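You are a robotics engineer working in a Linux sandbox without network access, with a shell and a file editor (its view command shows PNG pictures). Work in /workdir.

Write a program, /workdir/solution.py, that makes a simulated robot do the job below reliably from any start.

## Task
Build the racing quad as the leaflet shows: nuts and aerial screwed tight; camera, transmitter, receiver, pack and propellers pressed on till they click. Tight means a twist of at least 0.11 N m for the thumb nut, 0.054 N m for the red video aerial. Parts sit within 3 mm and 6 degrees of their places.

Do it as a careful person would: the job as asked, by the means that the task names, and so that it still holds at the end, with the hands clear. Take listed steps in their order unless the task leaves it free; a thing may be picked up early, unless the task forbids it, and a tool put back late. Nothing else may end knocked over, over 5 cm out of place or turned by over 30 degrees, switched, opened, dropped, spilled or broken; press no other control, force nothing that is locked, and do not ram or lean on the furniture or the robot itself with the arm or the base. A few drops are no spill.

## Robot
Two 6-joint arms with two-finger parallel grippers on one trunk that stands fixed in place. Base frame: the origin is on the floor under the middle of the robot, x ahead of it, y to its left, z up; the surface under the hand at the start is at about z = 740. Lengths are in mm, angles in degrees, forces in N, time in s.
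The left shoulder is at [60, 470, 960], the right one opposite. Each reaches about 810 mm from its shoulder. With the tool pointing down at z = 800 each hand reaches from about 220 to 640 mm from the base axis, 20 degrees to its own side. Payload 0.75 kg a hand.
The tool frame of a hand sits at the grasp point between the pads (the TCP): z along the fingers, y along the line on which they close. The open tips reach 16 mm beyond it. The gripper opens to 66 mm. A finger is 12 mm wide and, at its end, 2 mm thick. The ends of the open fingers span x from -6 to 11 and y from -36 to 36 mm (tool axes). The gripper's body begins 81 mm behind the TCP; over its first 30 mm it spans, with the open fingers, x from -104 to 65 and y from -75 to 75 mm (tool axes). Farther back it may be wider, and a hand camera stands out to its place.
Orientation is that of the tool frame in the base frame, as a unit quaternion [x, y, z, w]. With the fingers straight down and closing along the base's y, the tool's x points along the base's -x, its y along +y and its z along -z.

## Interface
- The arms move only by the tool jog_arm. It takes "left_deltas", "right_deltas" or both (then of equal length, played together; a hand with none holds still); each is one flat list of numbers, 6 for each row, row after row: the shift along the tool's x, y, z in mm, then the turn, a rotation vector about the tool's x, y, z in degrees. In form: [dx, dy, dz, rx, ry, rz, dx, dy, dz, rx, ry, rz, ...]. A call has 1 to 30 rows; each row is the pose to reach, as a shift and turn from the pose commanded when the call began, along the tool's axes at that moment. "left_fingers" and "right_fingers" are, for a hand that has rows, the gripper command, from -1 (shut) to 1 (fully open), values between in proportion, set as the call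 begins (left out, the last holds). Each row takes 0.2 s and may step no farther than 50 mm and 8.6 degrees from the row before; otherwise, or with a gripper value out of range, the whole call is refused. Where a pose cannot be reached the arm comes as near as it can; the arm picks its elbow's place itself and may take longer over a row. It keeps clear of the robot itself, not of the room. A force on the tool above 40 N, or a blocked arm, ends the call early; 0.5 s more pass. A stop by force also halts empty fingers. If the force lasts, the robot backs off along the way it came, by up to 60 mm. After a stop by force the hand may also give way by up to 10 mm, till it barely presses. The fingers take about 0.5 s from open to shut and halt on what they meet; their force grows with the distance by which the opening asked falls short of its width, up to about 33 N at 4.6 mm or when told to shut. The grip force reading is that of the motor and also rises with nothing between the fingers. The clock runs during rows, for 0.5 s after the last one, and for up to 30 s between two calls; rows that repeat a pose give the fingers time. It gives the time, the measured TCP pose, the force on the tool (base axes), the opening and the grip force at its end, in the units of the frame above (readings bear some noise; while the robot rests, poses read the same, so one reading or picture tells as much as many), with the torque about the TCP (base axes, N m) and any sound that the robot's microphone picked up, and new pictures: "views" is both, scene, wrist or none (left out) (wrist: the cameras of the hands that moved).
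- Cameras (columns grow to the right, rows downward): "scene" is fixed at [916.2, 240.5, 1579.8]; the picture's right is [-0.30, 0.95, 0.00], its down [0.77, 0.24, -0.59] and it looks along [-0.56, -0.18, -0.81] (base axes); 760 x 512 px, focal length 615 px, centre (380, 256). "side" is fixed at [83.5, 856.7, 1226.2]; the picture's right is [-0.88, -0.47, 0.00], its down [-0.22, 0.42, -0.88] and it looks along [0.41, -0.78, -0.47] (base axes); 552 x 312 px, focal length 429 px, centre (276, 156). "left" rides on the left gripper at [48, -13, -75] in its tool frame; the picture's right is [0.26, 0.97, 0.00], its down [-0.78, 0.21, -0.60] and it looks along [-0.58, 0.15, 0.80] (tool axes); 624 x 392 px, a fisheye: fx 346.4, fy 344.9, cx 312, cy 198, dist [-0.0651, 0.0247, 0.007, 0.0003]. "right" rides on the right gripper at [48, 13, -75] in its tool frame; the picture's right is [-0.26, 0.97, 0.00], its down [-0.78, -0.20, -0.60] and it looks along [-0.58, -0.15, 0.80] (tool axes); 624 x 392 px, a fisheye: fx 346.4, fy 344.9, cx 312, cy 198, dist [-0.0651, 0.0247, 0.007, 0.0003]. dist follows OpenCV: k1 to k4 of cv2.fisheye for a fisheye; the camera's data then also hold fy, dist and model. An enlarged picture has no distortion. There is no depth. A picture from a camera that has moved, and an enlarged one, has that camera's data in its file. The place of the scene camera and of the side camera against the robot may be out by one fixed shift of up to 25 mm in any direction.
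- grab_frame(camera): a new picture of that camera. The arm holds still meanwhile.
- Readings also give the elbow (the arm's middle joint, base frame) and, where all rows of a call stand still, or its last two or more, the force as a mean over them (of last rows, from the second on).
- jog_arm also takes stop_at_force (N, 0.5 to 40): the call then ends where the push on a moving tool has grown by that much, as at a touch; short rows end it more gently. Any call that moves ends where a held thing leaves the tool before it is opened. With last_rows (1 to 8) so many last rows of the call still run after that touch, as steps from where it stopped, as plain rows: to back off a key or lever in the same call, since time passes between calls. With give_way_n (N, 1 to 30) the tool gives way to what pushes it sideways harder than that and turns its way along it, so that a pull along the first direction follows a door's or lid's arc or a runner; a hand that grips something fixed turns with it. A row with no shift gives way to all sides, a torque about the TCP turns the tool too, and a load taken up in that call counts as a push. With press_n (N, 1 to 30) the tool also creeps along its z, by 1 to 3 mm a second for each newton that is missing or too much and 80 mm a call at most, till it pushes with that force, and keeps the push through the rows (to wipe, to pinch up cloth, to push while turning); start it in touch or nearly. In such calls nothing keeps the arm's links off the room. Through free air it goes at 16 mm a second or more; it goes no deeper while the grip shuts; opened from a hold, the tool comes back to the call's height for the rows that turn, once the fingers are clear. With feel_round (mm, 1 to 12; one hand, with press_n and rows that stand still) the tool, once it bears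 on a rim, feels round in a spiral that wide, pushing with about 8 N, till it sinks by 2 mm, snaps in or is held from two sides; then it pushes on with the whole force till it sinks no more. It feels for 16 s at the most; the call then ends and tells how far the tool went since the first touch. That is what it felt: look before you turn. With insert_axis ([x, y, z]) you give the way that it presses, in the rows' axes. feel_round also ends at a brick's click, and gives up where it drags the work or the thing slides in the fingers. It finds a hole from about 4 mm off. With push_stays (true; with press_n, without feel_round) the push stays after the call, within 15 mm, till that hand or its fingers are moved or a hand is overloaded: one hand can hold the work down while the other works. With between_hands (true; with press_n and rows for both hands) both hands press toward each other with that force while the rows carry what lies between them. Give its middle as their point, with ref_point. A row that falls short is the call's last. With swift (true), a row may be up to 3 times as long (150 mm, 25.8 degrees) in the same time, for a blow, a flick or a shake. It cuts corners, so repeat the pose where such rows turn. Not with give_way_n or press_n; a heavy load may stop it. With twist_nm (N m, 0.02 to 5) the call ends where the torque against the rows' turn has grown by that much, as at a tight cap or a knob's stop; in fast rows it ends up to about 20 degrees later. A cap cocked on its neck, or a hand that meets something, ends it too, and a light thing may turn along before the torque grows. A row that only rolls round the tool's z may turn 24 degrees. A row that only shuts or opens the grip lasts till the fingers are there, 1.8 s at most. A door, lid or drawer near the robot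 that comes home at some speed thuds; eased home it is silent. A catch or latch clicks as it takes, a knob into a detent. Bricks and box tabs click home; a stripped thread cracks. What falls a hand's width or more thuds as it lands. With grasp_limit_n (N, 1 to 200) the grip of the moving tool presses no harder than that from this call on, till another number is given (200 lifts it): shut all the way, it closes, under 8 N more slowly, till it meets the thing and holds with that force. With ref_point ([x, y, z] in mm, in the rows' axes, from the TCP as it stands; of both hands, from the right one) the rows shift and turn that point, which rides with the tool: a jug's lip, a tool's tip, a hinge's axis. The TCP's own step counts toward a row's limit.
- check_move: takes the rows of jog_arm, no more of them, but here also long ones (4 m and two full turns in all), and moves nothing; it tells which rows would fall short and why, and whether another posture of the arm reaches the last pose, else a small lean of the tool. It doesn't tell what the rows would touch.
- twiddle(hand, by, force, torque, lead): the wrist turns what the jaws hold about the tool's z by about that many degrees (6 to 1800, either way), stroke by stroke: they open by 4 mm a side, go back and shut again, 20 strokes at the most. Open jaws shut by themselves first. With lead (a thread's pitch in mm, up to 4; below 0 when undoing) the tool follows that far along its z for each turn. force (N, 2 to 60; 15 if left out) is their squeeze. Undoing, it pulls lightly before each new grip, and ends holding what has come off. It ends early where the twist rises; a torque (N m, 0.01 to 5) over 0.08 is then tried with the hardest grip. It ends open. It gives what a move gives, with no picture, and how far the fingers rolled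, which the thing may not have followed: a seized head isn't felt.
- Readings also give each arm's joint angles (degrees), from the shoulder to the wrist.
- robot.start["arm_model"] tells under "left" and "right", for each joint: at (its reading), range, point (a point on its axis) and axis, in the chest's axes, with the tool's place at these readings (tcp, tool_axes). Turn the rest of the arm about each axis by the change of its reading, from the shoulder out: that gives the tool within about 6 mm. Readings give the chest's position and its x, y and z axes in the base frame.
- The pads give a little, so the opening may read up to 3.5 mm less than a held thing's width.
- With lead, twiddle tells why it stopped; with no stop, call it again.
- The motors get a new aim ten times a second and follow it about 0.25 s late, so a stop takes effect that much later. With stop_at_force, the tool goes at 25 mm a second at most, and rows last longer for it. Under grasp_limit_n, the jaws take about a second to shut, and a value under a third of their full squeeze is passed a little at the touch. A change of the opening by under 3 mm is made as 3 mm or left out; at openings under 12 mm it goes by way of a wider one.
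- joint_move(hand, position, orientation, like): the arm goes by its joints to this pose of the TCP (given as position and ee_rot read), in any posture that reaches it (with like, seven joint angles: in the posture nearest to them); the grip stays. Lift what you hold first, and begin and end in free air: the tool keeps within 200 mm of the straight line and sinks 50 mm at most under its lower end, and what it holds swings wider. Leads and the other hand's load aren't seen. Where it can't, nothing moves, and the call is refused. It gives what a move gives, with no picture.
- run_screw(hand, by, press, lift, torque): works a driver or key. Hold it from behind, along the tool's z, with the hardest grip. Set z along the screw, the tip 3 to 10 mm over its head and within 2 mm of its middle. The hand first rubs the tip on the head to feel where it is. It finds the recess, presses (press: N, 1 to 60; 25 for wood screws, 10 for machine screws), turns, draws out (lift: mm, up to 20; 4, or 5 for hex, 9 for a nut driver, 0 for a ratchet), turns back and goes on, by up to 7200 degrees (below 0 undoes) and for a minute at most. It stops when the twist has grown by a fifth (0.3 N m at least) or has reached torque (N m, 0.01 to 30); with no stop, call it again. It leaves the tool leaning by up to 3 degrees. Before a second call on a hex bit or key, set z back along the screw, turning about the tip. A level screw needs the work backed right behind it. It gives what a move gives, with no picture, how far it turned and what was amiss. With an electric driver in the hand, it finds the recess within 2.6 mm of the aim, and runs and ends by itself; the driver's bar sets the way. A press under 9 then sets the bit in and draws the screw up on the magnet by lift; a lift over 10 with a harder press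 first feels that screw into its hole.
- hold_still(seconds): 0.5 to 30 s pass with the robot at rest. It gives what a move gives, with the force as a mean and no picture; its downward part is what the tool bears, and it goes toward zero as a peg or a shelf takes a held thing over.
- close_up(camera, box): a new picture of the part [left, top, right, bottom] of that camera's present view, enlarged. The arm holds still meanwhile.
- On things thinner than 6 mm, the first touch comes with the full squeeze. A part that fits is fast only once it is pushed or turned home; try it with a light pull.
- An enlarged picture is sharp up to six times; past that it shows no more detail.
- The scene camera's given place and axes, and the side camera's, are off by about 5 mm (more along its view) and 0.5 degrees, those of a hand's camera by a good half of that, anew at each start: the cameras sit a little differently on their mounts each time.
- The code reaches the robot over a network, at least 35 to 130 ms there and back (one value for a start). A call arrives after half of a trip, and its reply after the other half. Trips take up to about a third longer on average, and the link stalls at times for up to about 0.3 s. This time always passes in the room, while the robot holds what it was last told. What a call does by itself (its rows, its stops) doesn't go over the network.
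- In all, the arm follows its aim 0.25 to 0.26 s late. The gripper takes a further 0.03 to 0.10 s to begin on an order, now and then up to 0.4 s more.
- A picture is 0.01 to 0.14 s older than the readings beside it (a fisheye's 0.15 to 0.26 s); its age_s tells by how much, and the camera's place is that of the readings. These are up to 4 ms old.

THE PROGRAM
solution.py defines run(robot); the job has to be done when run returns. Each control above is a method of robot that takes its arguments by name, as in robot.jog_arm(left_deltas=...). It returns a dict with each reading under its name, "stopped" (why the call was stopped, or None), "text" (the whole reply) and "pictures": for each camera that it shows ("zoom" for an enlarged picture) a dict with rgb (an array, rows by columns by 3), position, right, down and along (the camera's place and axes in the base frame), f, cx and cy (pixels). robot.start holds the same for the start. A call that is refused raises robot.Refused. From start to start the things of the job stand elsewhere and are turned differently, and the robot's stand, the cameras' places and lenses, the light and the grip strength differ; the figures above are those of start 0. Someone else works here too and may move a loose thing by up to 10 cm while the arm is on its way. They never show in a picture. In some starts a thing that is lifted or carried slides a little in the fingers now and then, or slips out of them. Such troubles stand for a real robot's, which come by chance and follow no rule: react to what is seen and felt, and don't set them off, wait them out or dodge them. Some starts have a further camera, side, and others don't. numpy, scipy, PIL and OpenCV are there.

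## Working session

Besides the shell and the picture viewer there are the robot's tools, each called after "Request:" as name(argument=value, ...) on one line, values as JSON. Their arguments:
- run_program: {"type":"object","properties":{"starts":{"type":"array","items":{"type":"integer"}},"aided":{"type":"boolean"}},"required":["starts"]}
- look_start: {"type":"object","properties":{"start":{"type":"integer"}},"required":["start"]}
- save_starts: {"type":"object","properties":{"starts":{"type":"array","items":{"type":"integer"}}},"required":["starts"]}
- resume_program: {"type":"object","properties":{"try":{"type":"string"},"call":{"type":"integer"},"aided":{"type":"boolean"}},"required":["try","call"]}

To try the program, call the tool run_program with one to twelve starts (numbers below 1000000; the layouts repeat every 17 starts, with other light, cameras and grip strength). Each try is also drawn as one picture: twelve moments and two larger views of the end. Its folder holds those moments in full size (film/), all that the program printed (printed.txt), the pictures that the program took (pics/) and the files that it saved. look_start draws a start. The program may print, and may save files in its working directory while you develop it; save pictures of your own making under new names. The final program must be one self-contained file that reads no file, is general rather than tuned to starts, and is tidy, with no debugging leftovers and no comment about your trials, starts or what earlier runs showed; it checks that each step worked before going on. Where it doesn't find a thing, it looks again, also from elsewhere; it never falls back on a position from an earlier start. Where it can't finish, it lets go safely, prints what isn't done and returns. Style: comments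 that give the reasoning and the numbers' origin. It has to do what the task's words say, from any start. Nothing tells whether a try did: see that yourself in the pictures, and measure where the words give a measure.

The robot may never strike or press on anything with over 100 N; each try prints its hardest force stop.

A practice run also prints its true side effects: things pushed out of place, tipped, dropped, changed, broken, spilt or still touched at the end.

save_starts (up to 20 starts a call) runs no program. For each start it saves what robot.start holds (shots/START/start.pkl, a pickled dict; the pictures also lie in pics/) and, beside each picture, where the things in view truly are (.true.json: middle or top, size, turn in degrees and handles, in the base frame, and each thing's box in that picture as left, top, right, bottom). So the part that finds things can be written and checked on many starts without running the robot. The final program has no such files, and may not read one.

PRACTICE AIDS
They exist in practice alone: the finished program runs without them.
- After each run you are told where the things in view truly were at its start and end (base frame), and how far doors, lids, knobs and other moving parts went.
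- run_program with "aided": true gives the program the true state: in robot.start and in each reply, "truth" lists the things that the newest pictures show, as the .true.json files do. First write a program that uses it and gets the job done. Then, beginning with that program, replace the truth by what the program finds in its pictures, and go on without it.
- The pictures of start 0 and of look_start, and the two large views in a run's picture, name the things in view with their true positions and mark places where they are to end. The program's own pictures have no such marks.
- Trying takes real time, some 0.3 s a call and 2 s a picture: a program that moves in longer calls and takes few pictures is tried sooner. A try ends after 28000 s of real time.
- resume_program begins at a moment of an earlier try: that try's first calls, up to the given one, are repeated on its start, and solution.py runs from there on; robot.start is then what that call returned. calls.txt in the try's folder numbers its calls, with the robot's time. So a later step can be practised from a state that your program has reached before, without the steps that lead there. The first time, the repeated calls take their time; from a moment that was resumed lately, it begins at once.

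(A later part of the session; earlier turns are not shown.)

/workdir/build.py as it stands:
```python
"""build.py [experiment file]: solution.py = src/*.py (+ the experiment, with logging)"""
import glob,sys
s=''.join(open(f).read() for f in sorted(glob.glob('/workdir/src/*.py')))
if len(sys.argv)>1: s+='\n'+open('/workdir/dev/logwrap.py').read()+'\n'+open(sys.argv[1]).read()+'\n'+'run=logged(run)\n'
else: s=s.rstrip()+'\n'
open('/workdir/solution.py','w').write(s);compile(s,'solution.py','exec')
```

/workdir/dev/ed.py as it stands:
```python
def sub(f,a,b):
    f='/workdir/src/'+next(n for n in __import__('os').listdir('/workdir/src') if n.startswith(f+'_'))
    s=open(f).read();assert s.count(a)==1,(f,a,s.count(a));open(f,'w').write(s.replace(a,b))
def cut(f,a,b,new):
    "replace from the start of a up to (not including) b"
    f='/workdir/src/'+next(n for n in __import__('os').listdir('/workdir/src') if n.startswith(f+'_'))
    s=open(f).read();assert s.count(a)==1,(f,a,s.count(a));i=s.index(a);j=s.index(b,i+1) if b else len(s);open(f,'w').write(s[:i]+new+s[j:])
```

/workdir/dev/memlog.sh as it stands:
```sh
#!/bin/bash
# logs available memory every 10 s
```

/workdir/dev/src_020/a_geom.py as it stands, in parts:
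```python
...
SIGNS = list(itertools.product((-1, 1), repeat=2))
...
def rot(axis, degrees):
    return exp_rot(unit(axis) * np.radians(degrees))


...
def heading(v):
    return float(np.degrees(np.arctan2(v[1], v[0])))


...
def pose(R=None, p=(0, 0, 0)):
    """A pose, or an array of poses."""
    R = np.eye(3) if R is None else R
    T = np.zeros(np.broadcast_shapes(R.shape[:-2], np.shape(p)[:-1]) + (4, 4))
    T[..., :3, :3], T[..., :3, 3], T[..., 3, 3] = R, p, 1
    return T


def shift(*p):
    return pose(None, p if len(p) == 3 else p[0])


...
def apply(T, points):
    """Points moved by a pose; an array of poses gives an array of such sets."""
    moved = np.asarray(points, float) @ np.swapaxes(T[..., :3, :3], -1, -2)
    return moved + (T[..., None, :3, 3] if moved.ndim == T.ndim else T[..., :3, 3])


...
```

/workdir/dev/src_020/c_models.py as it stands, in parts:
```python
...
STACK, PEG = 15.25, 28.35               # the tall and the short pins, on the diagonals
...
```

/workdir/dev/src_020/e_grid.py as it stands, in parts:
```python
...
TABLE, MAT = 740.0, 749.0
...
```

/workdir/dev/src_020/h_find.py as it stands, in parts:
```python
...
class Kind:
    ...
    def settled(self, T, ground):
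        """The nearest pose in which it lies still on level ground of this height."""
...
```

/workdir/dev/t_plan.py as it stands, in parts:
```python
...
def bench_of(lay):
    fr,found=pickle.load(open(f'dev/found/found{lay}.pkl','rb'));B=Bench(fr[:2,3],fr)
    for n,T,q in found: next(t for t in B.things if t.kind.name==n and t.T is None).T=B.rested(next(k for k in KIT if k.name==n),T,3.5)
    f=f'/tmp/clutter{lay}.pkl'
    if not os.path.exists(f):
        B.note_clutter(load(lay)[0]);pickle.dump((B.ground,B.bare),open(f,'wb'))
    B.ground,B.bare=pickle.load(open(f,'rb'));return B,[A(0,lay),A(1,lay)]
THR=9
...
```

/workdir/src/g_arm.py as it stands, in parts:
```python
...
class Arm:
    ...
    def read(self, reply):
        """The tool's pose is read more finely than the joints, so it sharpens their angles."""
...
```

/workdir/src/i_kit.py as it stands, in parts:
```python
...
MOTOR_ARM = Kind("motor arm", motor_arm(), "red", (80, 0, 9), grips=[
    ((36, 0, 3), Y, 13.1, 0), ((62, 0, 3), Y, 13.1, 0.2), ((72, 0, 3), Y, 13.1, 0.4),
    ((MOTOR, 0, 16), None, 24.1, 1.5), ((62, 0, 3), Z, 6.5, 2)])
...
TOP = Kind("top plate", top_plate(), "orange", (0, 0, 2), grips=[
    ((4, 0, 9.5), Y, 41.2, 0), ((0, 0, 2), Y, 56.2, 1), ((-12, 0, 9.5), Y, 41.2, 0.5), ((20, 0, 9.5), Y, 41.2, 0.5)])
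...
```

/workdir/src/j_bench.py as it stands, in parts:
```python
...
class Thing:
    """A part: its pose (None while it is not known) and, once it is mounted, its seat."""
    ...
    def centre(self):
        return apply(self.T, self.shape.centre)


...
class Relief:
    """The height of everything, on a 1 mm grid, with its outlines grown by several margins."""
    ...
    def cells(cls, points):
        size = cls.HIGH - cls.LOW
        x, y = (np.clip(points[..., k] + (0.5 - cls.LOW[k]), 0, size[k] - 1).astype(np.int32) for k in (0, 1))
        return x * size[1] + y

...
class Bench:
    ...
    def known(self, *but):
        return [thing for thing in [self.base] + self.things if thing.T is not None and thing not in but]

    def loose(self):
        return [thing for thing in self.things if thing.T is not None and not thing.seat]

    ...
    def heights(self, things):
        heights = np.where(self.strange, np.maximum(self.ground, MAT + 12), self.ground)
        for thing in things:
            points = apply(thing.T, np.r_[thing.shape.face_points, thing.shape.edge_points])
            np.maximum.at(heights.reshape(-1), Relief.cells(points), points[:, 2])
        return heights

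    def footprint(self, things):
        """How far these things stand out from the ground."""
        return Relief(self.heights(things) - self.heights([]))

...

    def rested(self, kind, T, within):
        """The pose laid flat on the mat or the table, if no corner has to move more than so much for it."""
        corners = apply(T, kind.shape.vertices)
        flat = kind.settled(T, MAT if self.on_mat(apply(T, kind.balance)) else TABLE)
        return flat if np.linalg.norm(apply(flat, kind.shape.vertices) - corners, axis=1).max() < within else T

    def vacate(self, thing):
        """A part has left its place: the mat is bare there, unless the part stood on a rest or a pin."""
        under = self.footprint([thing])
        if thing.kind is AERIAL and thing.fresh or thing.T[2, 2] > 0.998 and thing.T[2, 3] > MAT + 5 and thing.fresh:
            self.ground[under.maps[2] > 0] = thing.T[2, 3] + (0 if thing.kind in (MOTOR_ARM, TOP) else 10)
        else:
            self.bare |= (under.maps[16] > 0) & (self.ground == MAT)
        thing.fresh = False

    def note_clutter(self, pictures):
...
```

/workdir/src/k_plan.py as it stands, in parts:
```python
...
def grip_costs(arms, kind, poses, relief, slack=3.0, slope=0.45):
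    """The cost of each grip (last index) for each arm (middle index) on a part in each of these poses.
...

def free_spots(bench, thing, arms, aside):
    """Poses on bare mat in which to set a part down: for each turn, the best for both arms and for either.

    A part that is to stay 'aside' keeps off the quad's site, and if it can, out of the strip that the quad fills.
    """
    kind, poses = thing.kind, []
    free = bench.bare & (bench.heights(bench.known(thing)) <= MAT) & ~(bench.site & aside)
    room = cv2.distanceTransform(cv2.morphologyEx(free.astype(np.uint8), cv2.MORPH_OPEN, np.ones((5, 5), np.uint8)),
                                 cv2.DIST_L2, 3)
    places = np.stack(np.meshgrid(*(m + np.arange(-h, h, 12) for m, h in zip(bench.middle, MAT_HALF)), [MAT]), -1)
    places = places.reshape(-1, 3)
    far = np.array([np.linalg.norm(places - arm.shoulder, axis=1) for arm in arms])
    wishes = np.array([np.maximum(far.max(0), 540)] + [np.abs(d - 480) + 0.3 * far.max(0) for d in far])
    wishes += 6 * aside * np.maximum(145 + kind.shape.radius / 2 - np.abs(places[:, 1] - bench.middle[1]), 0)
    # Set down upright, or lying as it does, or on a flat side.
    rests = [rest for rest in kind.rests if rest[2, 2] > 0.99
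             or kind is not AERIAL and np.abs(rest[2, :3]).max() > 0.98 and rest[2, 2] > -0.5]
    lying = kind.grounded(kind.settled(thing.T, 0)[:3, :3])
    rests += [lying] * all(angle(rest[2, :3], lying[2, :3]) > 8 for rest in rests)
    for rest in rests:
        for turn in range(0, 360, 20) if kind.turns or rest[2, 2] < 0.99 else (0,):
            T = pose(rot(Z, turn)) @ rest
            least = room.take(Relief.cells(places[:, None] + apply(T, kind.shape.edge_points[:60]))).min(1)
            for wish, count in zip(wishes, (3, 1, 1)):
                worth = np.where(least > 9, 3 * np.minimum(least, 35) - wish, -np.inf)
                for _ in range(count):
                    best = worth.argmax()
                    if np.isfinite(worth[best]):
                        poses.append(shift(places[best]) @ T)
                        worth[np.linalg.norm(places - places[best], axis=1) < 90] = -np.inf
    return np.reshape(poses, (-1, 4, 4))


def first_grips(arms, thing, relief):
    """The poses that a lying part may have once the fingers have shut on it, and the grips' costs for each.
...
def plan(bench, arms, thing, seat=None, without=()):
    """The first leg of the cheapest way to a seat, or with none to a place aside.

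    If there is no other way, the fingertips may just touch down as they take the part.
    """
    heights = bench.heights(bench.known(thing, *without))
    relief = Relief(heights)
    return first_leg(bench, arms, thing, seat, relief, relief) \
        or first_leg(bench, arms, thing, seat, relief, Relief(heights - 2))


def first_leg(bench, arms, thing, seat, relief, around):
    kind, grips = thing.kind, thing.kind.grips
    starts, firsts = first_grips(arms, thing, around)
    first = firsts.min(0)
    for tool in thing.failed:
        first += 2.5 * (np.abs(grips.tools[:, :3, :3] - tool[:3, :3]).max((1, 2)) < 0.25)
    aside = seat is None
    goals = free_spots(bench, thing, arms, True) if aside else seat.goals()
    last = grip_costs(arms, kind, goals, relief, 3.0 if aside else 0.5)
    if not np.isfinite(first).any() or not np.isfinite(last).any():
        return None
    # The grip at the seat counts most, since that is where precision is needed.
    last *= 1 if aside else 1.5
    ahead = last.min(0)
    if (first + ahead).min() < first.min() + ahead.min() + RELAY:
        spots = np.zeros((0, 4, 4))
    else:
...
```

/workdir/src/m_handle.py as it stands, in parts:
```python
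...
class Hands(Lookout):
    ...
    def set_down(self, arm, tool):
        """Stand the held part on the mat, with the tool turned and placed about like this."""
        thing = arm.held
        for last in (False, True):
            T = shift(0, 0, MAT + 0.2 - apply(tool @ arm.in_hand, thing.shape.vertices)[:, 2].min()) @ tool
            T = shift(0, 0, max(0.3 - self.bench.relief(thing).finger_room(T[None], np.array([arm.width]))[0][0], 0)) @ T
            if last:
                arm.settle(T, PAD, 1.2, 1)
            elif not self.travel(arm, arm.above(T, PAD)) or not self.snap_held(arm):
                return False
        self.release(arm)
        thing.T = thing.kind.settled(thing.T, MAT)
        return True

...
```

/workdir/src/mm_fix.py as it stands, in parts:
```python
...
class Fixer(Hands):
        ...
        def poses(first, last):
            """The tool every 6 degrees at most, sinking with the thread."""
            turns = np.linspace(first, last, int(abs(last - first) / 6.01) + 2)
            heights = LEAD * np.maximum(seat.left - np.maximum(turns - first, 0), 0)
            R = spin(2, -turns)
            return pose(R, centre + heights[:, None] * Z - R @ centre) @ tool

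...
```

```bash
cd /workdir && cat > dev/t_why2.py <<'E'
exec(open('/workdir/dev/t_plan.py').read().split("THR=9")[0])
ims=[]
for lay in (1,8,5,10):
    B,arms=bench_of(lay);th=next(t for t in B.loose() if t.kind is TOP)
    G=[Thing(MOTOR_ARM,B.base.T@pose(rot(Z,heading((sx,sy))),(sx*STACK,sy*STACK,0))) for sx,sy in SIGNS];B.site=B.footprint(G).maps[16]>0
    for t,g in zip([t for t in B.things if t.kind is MOTOR_ARM],G):
        B.vacate(t);t.T=g.T;t.seat=1
    free=B.bare&(B.heights(B.known(th))<=MAT)&~B.site
    sp=free_spots(B,th,arms,True);p=plan(B,arms,th);print(lay,len(sp),sp[:,:2,3].round()[::5].tolist(),p and (p.cost,p.direct))
    im=np.dstack([free*255,B.bare*128,np.clip((B.heights(B.known())-745)*12,0,255)]).astype(np.uint8);ims.append(im[250:700,130:1190])
cv2.imwrite('pics/m.png',cv2.resize(np.vstack(ims),None,fx=.8,fy=.8,interpolation=cv2.INTER_AREA))
E
python3 dev/t_why2.py
```

```text
1 12 [[574.0, 110.0], [562.0, 98.0], [550.0, 98.0]] (np.float64(1.2289938524776314), True)
8 42 [[498.0, -170.0], [474.0, -170.0], [534.0, -146.0], [582.0, -146.0], [486.0, -170.0], [510.0, -158.0], [534.0, -146.0], [558.0, -146.0], [486.0, -170.0]] None
5 48 [[546.0, -182.0], [546.0, 250.0], [546.0, -158.0], [582.0, -146.0], [582.0, 238.0], [546.0, 238.0], [546.0, -170.0], [546.0, 226.0], [534.0, 238.0], [558.0, 226.0]] (np.float64(0.14159737461354033), True)Traceback (most recent call last):
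  File "/workdir/dev/t_why2.py", line 7, in <module>
    B.vacate(t);t.T=g.T;t.seat=1
    ~~~~~~~~^^^
  File "/workdir/src/j_bench.py", line 162, in vacate
    under = self.footprint([thing])
  File "/workdir/src/j_bench.py", line 149, in footprint
    return Relief(self.heights(things) - self.heights([]))
                  ~~~~~~~~~~~~^^^^^^^^
  File "/workdir/src/j_bench.py", line 143, in heights
    points = apply(thing.T, np.r_[thing.shape.face_points, thing.shape.edge_points])
  File "/workdir/src/a_geom.py", line 100, in apply
    moved = np.asarray(points, float) @ np.swapaxes(T[..., :3, :3], -1, -2)
                                                    ~^^^^^^^^^^^^^
TypeError: 'NoneType' object is not subscriptable
```

View /workdir/pics/m.png

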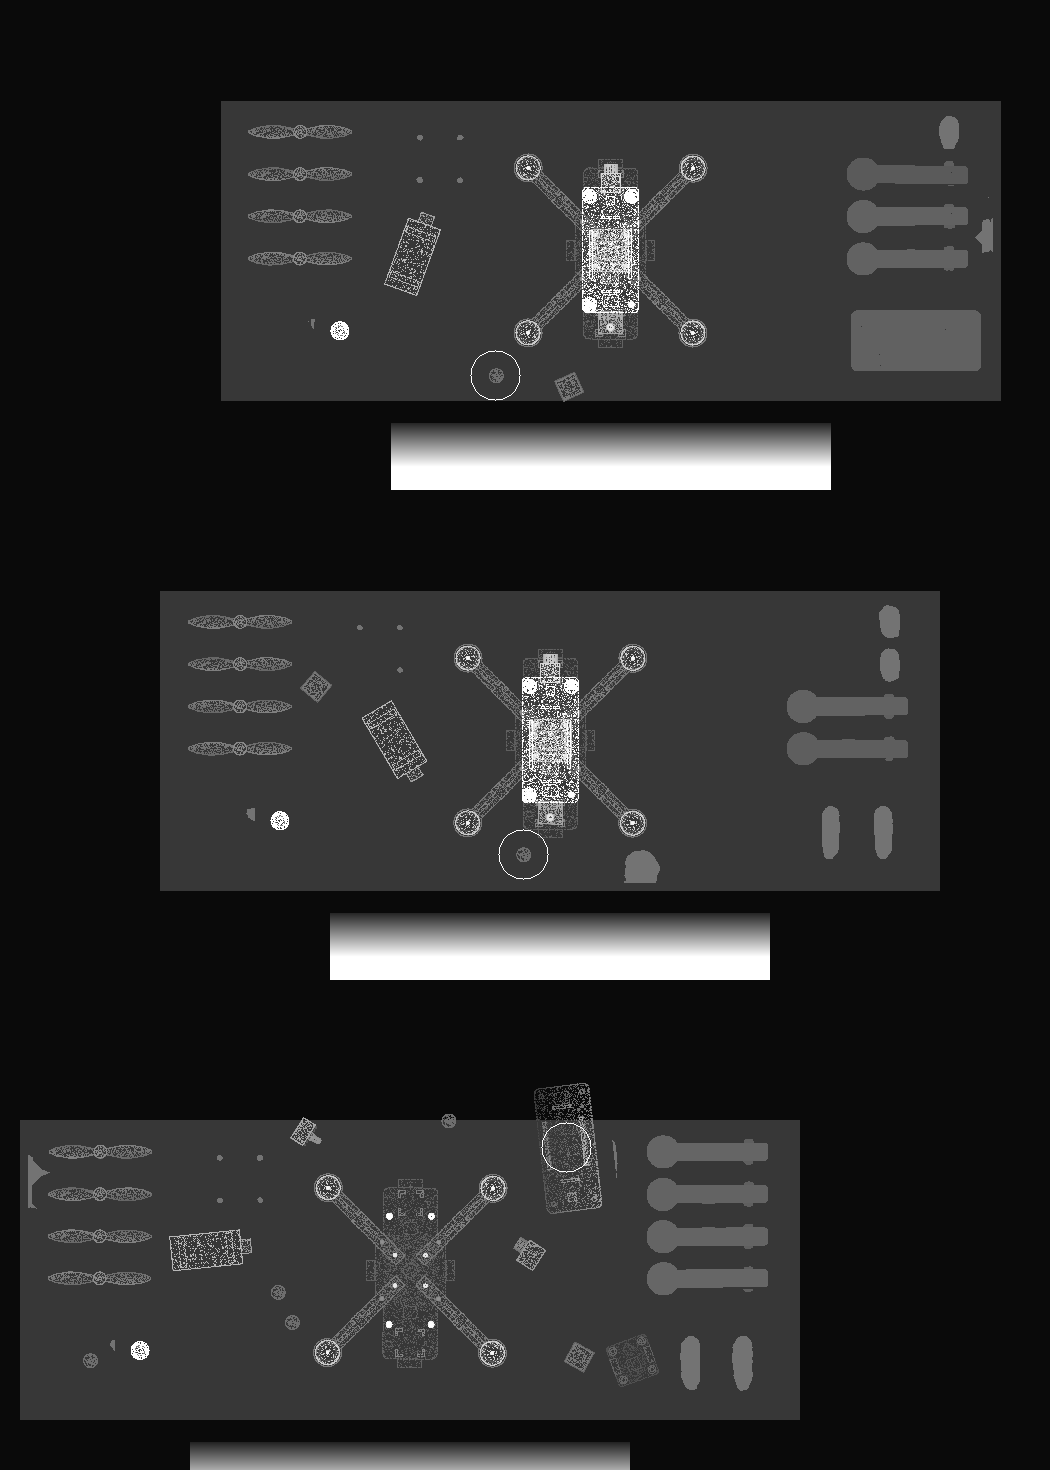

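```bash
cd /workdir && sed -i 's/        B.vacate(t);t.T=g.T;t.seat=1/        if t.T is not None: B.vacate(t)\n        t.T=g.T;t.seat=1/' dev/t_why2.py && python3 dev/t_why2.py | cut -c1-200
```

```text
1 12 [[574.0, 110.0], [562.0, 98.0], [550.0, 98.0]] (np.float64(1.2289938524776314), True)
8 42 [[498.0, -170.0], [474.0, -170.0], [534.0, -146.0], [582.0, -146.0], [486.0, -170.0], [510.0, -158.0], [534.0, -146.0], [558.0, -146.0], [486.0, -170.0]] None
5 48 [[546.0, -182.0], [546.0, 250.0], [546.0, -158.0], [582.0, -146.0], [582.0, 238.0], [546.0, 238.0], [546.0, -170.0], [546.0, 226.0], [534.0, 238.0], [558.0, 226.0]] (np.float64(0.1415973746135403
10 21 [[486.0, -38.0], [522.0, -98.0], [534.0, 310.0], [522.0, -86.0], [522.0, -86.0]] (np.float64(0.20585333494505545), True)
```

View /workdir/pics/m.png

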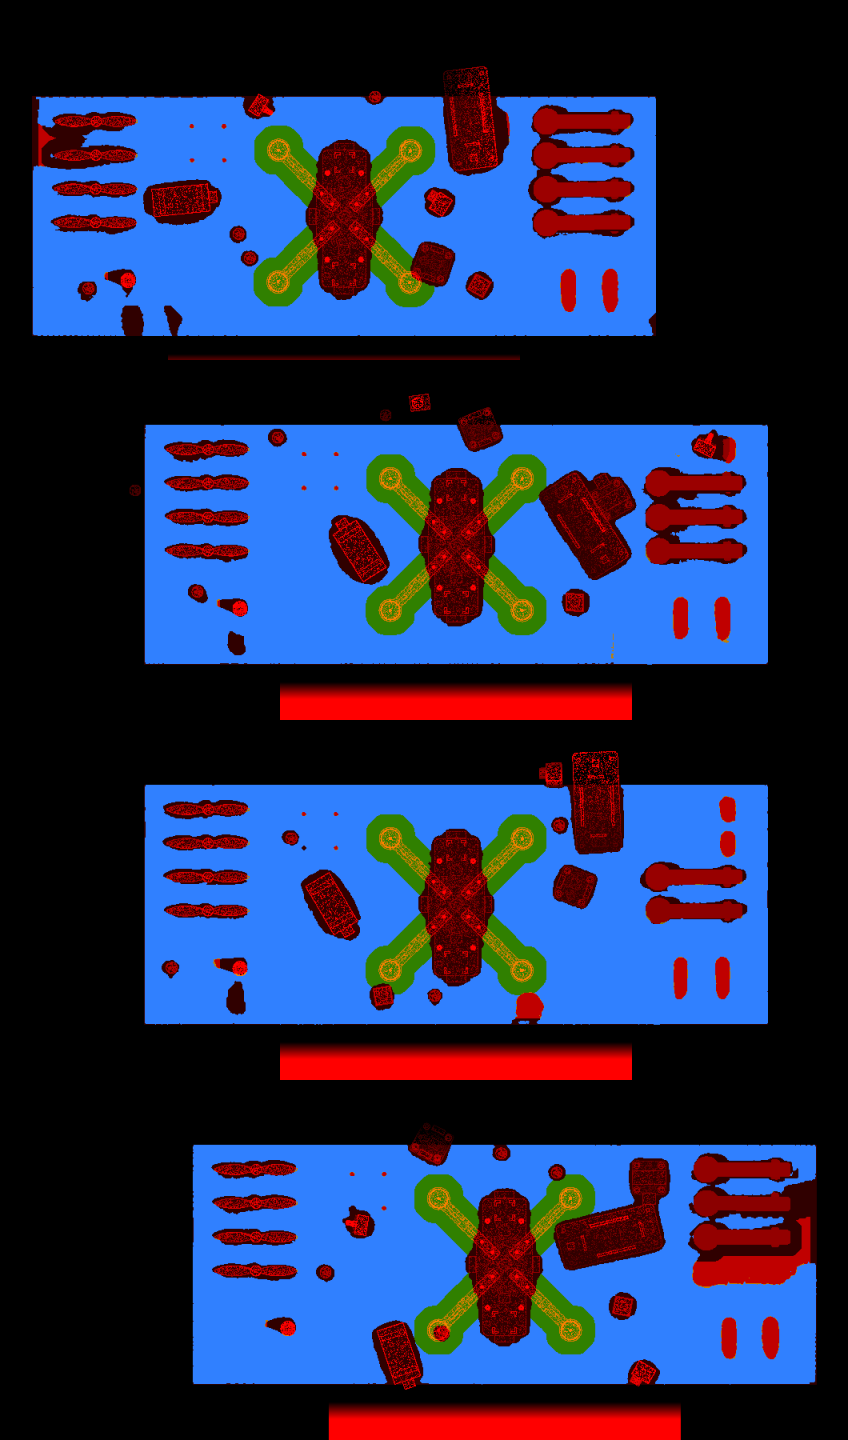

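```bash
cd /workdir && cat > /tmp/p.py <<'E'
exec(open('/workdir/dev/ed.py').read())
sub('k','def free_spots(bench, thing, arms, aside):','def free_spots(bench, thing, arms, aside, uneven=False):')
sub('k','''out of the strip that the quad fills.
''','''out of the strip that the quad fills.
    If 'uneven' ground will do, it may also lie on the rests that other parts have left.
''')
sub('k','''    free = bench.bare & (bench.heights(bench.known(thing)) <= MAT) & ~(bench.site & aside)
''','''    free = bench.bare | uneven & (bench.ground > MAT) & (bench.ground < MAT + 12)
    free &= (bench.heights(bench.known(thing)) <= np.maximum(MAT, uneven * bench.ground)) & ~(bench.site & aside)
''')
sub('k','''                        poses.append(shift(places[best]) @ T)
''','''                        spot = shift(places[best]) @ T
                        poses.append(shift(0, 0, bench.floor(kind, spot) - MAT) @ spot)
''')
sub('j','''    def rested(self, kind''','''    def floor(self, kind, T):
        """The highest ground under a part on the mat."""
        return max(MAT, self.ground.take(Relief.cells(apply(T, kind.shape.face_points))).max())

    def rested(self, kind''')
sub('j','''        else:
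            self.bare |= (under.maps[16] > 0) & (self.ground == MAT)
''','''        self.bare |= (under.maps[16] > 0) & (self.ground == MAT)
''')
cut('k','    If there is no other way, the fingertips','    kind, grips = thing.kind, thing.kind.grips\n    starts','''    If there is no other way, the fingertips may just touch down as they take the part, or it may go on uneven ground.
    """
    heights = bench.heights(bench.known(thing, *without))
    relief = Relief(heights)
    for uneven in (False,) if seat else (False, True):
        goals = seat.goals() if seat else free_spots(bench, thing, arms, True, uneven)
        for around in (relief, Relief(heights - 2)):
            leg = first_leg(bench, arms, thing, goals, not seat, relief, around)
            if leg:
                return leg
    return None


def first_leg(bench, arms, thing, goals, aside, relief, around):
''')
sub('k','''    aside = seat is None
    goals = free_spots(bench, thing, arms, True) if aside else seat.goals()
''','')
sub('m','''        thing = arm.held
        for last in (False, True):
            T = shift(0, 0, MAT + 0.2 -''','''        thing = arm.held
        floor = self.bench.floor(thing.kind, tool @ arm.in_hand)
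        for last in (False, True):
            T = shift(0, 0, floor + 0.2 -''')
sub('m','thing.kind.settled(thing.T, MAT)','thing.kind.settled(thing.T, floor)')
E
python3 /tmp/p.py && sed -n '/def vacate/,/fresh = False/p' src/j_bench.py
```

```text
    def vacate(self, thing):
        """A part has left its place: the mat is bare there, unless the part stood on a rest or a pin."""
        under = self.footprint([thing])
        if thing.kind is AERIAL and thing.fresh or thing.T[2, 2] > 0.998 and thing.T[2, 3] > MAT + 5 and thing.fresh:
            self.ground[under.maps[2] > 0] = thing.T[2, 3] + (0 if thing.kind in (MOTOR_ARM, TOP) else 10)
        self.bare |= (under.maps[16] > 0) & (self.ground == MAT)
        thing.fresh = False
```

```bash
cd /workdir && cat > /tmp/p.py <<'E'
exec(open('/workdir/dev/ed.py').read())
sub('j','''        self.bare |= (under.maps[16] > 0) & (self.ground == MAT)
''','''        else:
            self.bare |= (under.maps[16] > 0) & (self.ground == MAT)
''')
cut('k','    free = bench.bare | uneven','    room = cv2','''    heights = bench.heights(bench.known(thing))
    free = bench.bare & (heights <= MAT)
    if uneven:
        free |= (Relief(bench.ground).maps[16] > MAT) & (heights == bench.ground) & (np.abs(heights - MAT - 5) < 7)
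    free &= ~(bench.site & aside)
''')
E
python3 /tmp/p.py && sed -i "s/print(lay,len(sp).*/print(lay,len(sp),p and (p.cost,p.direct,p.goal[:3,3].round()))/" dev/t_why2.py && python3 dev/t_why2.py && (python3 dev/t_dry.py 1 > /tmp/d1.txt 2>&1 & python3 dev/t_dry.py 8 > /tmp/d2.txt 2>&1; wait); cat /tmp/d1.txt /tmp/d2.txt
```

```text
1 12 (np.float64(1.2289938524776314), True, array([562., 110., 749.]))
8 42 (np.float64(0.3264457108177693), True, array([450., 310., 758.]))
5 48 (np.float64(0.14159737461354033), True, array([558., 226., 749.]))
10 21 (np.float64(0.20585333494505545), True, array([534., 310., 749.]))
1 undone [] calls 1155 t 2547 legs 32 aside ['fligh', 'top p'] cpu 60 hard [('motor', 14), ('motor', 12), ('trans', 16), ('purpl', 15), ('purpl', 11)] []
8 undone [] calls 1115 t 2468 legs 28 aside ['speed', 'motor', 'motor'] cpu 95 hard [('trans', 17)] ['top plate', 'top plate', 'top plate']
```

```bash
cd /workdir && cat > dev/t_why3.py <<'E'
exec(open('/workdir/dev/t_plan.py').read().split("THR=9")[0])
lay=8
B,arms=bench_of(lay);th=next(t for t in B.loose() if t.kind is TOP)
G=[Thing(MOTOR_ARM,B.base.T@pose(rot(Z,heading((sx,sy))),(sx*STACK,sy*STACK,0))) for sx,sy in SIGNS];B.site=B.footprint(G).maps[16]>0
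print(th.T.round(2),first_grips(arms,th,B.relief(th))[1].min((0,2)))
for u in (False,True):
    sp=free_spots(B,th,arms,True,u);print(u,np.unique(sp[:,:3,3].round(),axis=0).tolist())
    print(grip_costs(arms,TOP,sp,B.relief(th)).min((0,2)))
print([(t.kind.name,t.centre.round()) for t in B.loose() if t.centre[1]>150])
E
python3 dev/t_why3.py
```

```text
[[ -0.84   0.53   0.09 456.17]
 [ -0.54  -0.83  -0.14 199.46]
 [ -0.    -0.16   0.99 753.46]
 [  0.     0.     0.     1.  ]] [0.25  inf]
False [[438.0, -182.0, 749.0], [450.0, -170.0, 761.0], [462.0, -170.0, 749.0], [474.0, -182.0, 749.0], [474.0, -170.0, 749.0], [486.0, -170.0, 749.0], [498.0, -170.0, 749.0], [510.0, -158.0, 749.0], [522.0, -146.0, 749.0], [534.0, -158.0, 749.0], [534.0, -146.0, 749.0], [546.0, -158.0, 749.0], [558.0, -146.0, 749.0], [570.0, -146.0, 749.0], [582.0, -146.0, 749.0]]
[ inf 0.07]
True [[438.0, -182.0, 749.0], [450.0, -170.0, 761.0], [462.0, -170.0, 749.0], [474.0, -182.0, 749.0], [474.0, -170.0, 749.0], [486.0, -170.0, 749.0], [498.0, -170.0, 749.0], [510.0, -158.0, 749.0], [522.0, -146.0, 749.0], [534.0, -158.0, 749.0], [534.0, -146.0, 749.0], [546.0, -158.0, 749.0], [558.0, -146.0, 749.0], [570.0, -146.0, 749.0], [582.0, -146.0, 749.0]]
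[ inf 0.07]
[('top plate', array([457., 199., 759.])), ('speed controller', array([419., 231., 754.])), ('transmitter', array([354., 353., 760.])), ('receiver', array([553., 188., 756.])), ('motor arm', array([488., 337., 768.])), ('motor arm', array([446., 337., 768.])), ('motor arm', array([404., 337., 768.])), ('motor arm', array([323., 239., 761.]))]
```

```bash
cd /workdir && cat > /tmp/p.py <<'E'
exec(open('/workdir/dev/ed.py').read())
sub('k','''        free |= (Relief(bench.ground).maps[16] > MAT) & (heights == bench.ground) & (np.abs(heights - MAT - 5) < 7)
''','''        free |= (Relief(bench.ground).maps[16] > MAT) & (heights == bench.heights([])) & (np.abs(heights - MAT - 6) < 7)
''')
sub('k','apply(T, kind.shape.edge_points[:60]))).min(1)','apply(T, points))).min(1)')
sub('k','''    for rest in rests:
        for turn in range(0, 360, 20)''','''    points = np.r_[kind.shape.edge_points[:60], kind.shape.face_points[:40]]
    for rest in rests:
        for turn in range(0, 360, 20)''')
sub('j','self.ground.take(Relief.cells(apply(T, kind.shape.face_points)))','self.heights([]).take(Relief.cells(apply(T, kind.shape.face_points)))')
sub('k','''                        spot = shift(places[best]) @ T
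                        poses.append(shift(0, 0, bench.floor(kind, spot) - MAT) @ spot)
''','''                        poses.append(shift(places[best] + 12 * uneven * Z) @ T)
''')
E
python3 /tmp/p.py; rm /tmp/clutter*.pkl; sed -i 's/pickle.dump((B.ground,B.bare),/pickle.dump((B.ground,B.bare,B.strange),/; s/B.ground,B.bare=pickle/B.ground,B.bare,B.strange=pickle/' dev/t_plan.py; python3 dev/t_why3.py | cut -c1-900; (python3 dev/t_dry.py 1 > /tmp/d1.txt 2>&1 & python3 dev/t_dry.py 8 > /tmp/d2.txt 2>&1; wait); cat /tmp/d1.txt /tmp/d2.txt
```

```text
[[ -0.84   0.53   0.09 456.17]
 [ -0.54  -0.83  -0.14 199.46]
 [ -0.    -0.16   0.99 753.46]
 [  0.     0.     0.     1.  ]] [0.25  inf]
False [[462.0, -170.0, 749.0], [474.0, -182.0, 749.0], [474.0, -170.0, 749.0], [486.0, -170.0, 749.0], [498.0, -170.0, 749.0], [510.0, -158.0, 749.0], [522.0, -146.0, 749.0], [534.0, -158.0, 749.0], [534.0, -146.0, 749.0], [546.0, -158.0, 749.0], [558.0, -146.0, 749.0], [570.0, -146.0, 749.0], [582.0, -146.0, 749.0]]
[ inf 0.07]
True [[462.0, -170.0, 761.0], [474.0, -182.0, 761.0], [474.0, -170.0, 761.0], [486.0, -170.0, 761.0], [498.0, -170.0, 761.0], [510.0, -158.0, 761.0], [522.0, -146.0, 761.0], [534.0, -158.0, 761.0], [534.0, -146.0, 761.0], [546.0, -158.0, 761.0], [558.0, -146.0, 761.0], [558.0, 322.0, 761.0], [558.0, 334.0, 761.0], [570.0, -146.0, 761.0], [570.0, 286.0, 761.0], [570.0, 322.0, 761.0], [582.0, -146.0, 761.0]]
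[0.07 0.07]
[('top plate', array([457., 199., 759.])), ('speed controller', array([419., 231., 754.])), ('transmitter', array([354., 353., 760.])), ('receiver', array([553., 188., 756.])), ('motor arm', array([488., 337., 768.])), ('motor arm', array([446., 337., 768.])), ('motor arm', array([404., 337., 768.])), ('motor arm', array([323., 239., 761.]))]
1 undone [] calls 1160 t 2578 legs 32 aside ['fligh', 'top p'] cpu 62 hard [('motor', 15), ('trans', 16), ('purpl', 15), ('purpl', 11)] []
8 undone [] calls 1070 t 2379 legs 26 aside ['top p'] cpu 65 hard [('trans', 17)] []
```

```bash
cd /workdir && python3 build.py exp/e21.py && cp -r src dev/src_021 && cat dev/memlog.sh && (nohup sh dev/memlog.sh >/dev/null 2>&1 &) ; free -m
```

```text
#!/bin/bash
# logs available memory every 10 s
               total        used        free      shared  buff/cache   available
Mem:            3984         349        3510          13         361        3634
Swap:              0           0           0
```

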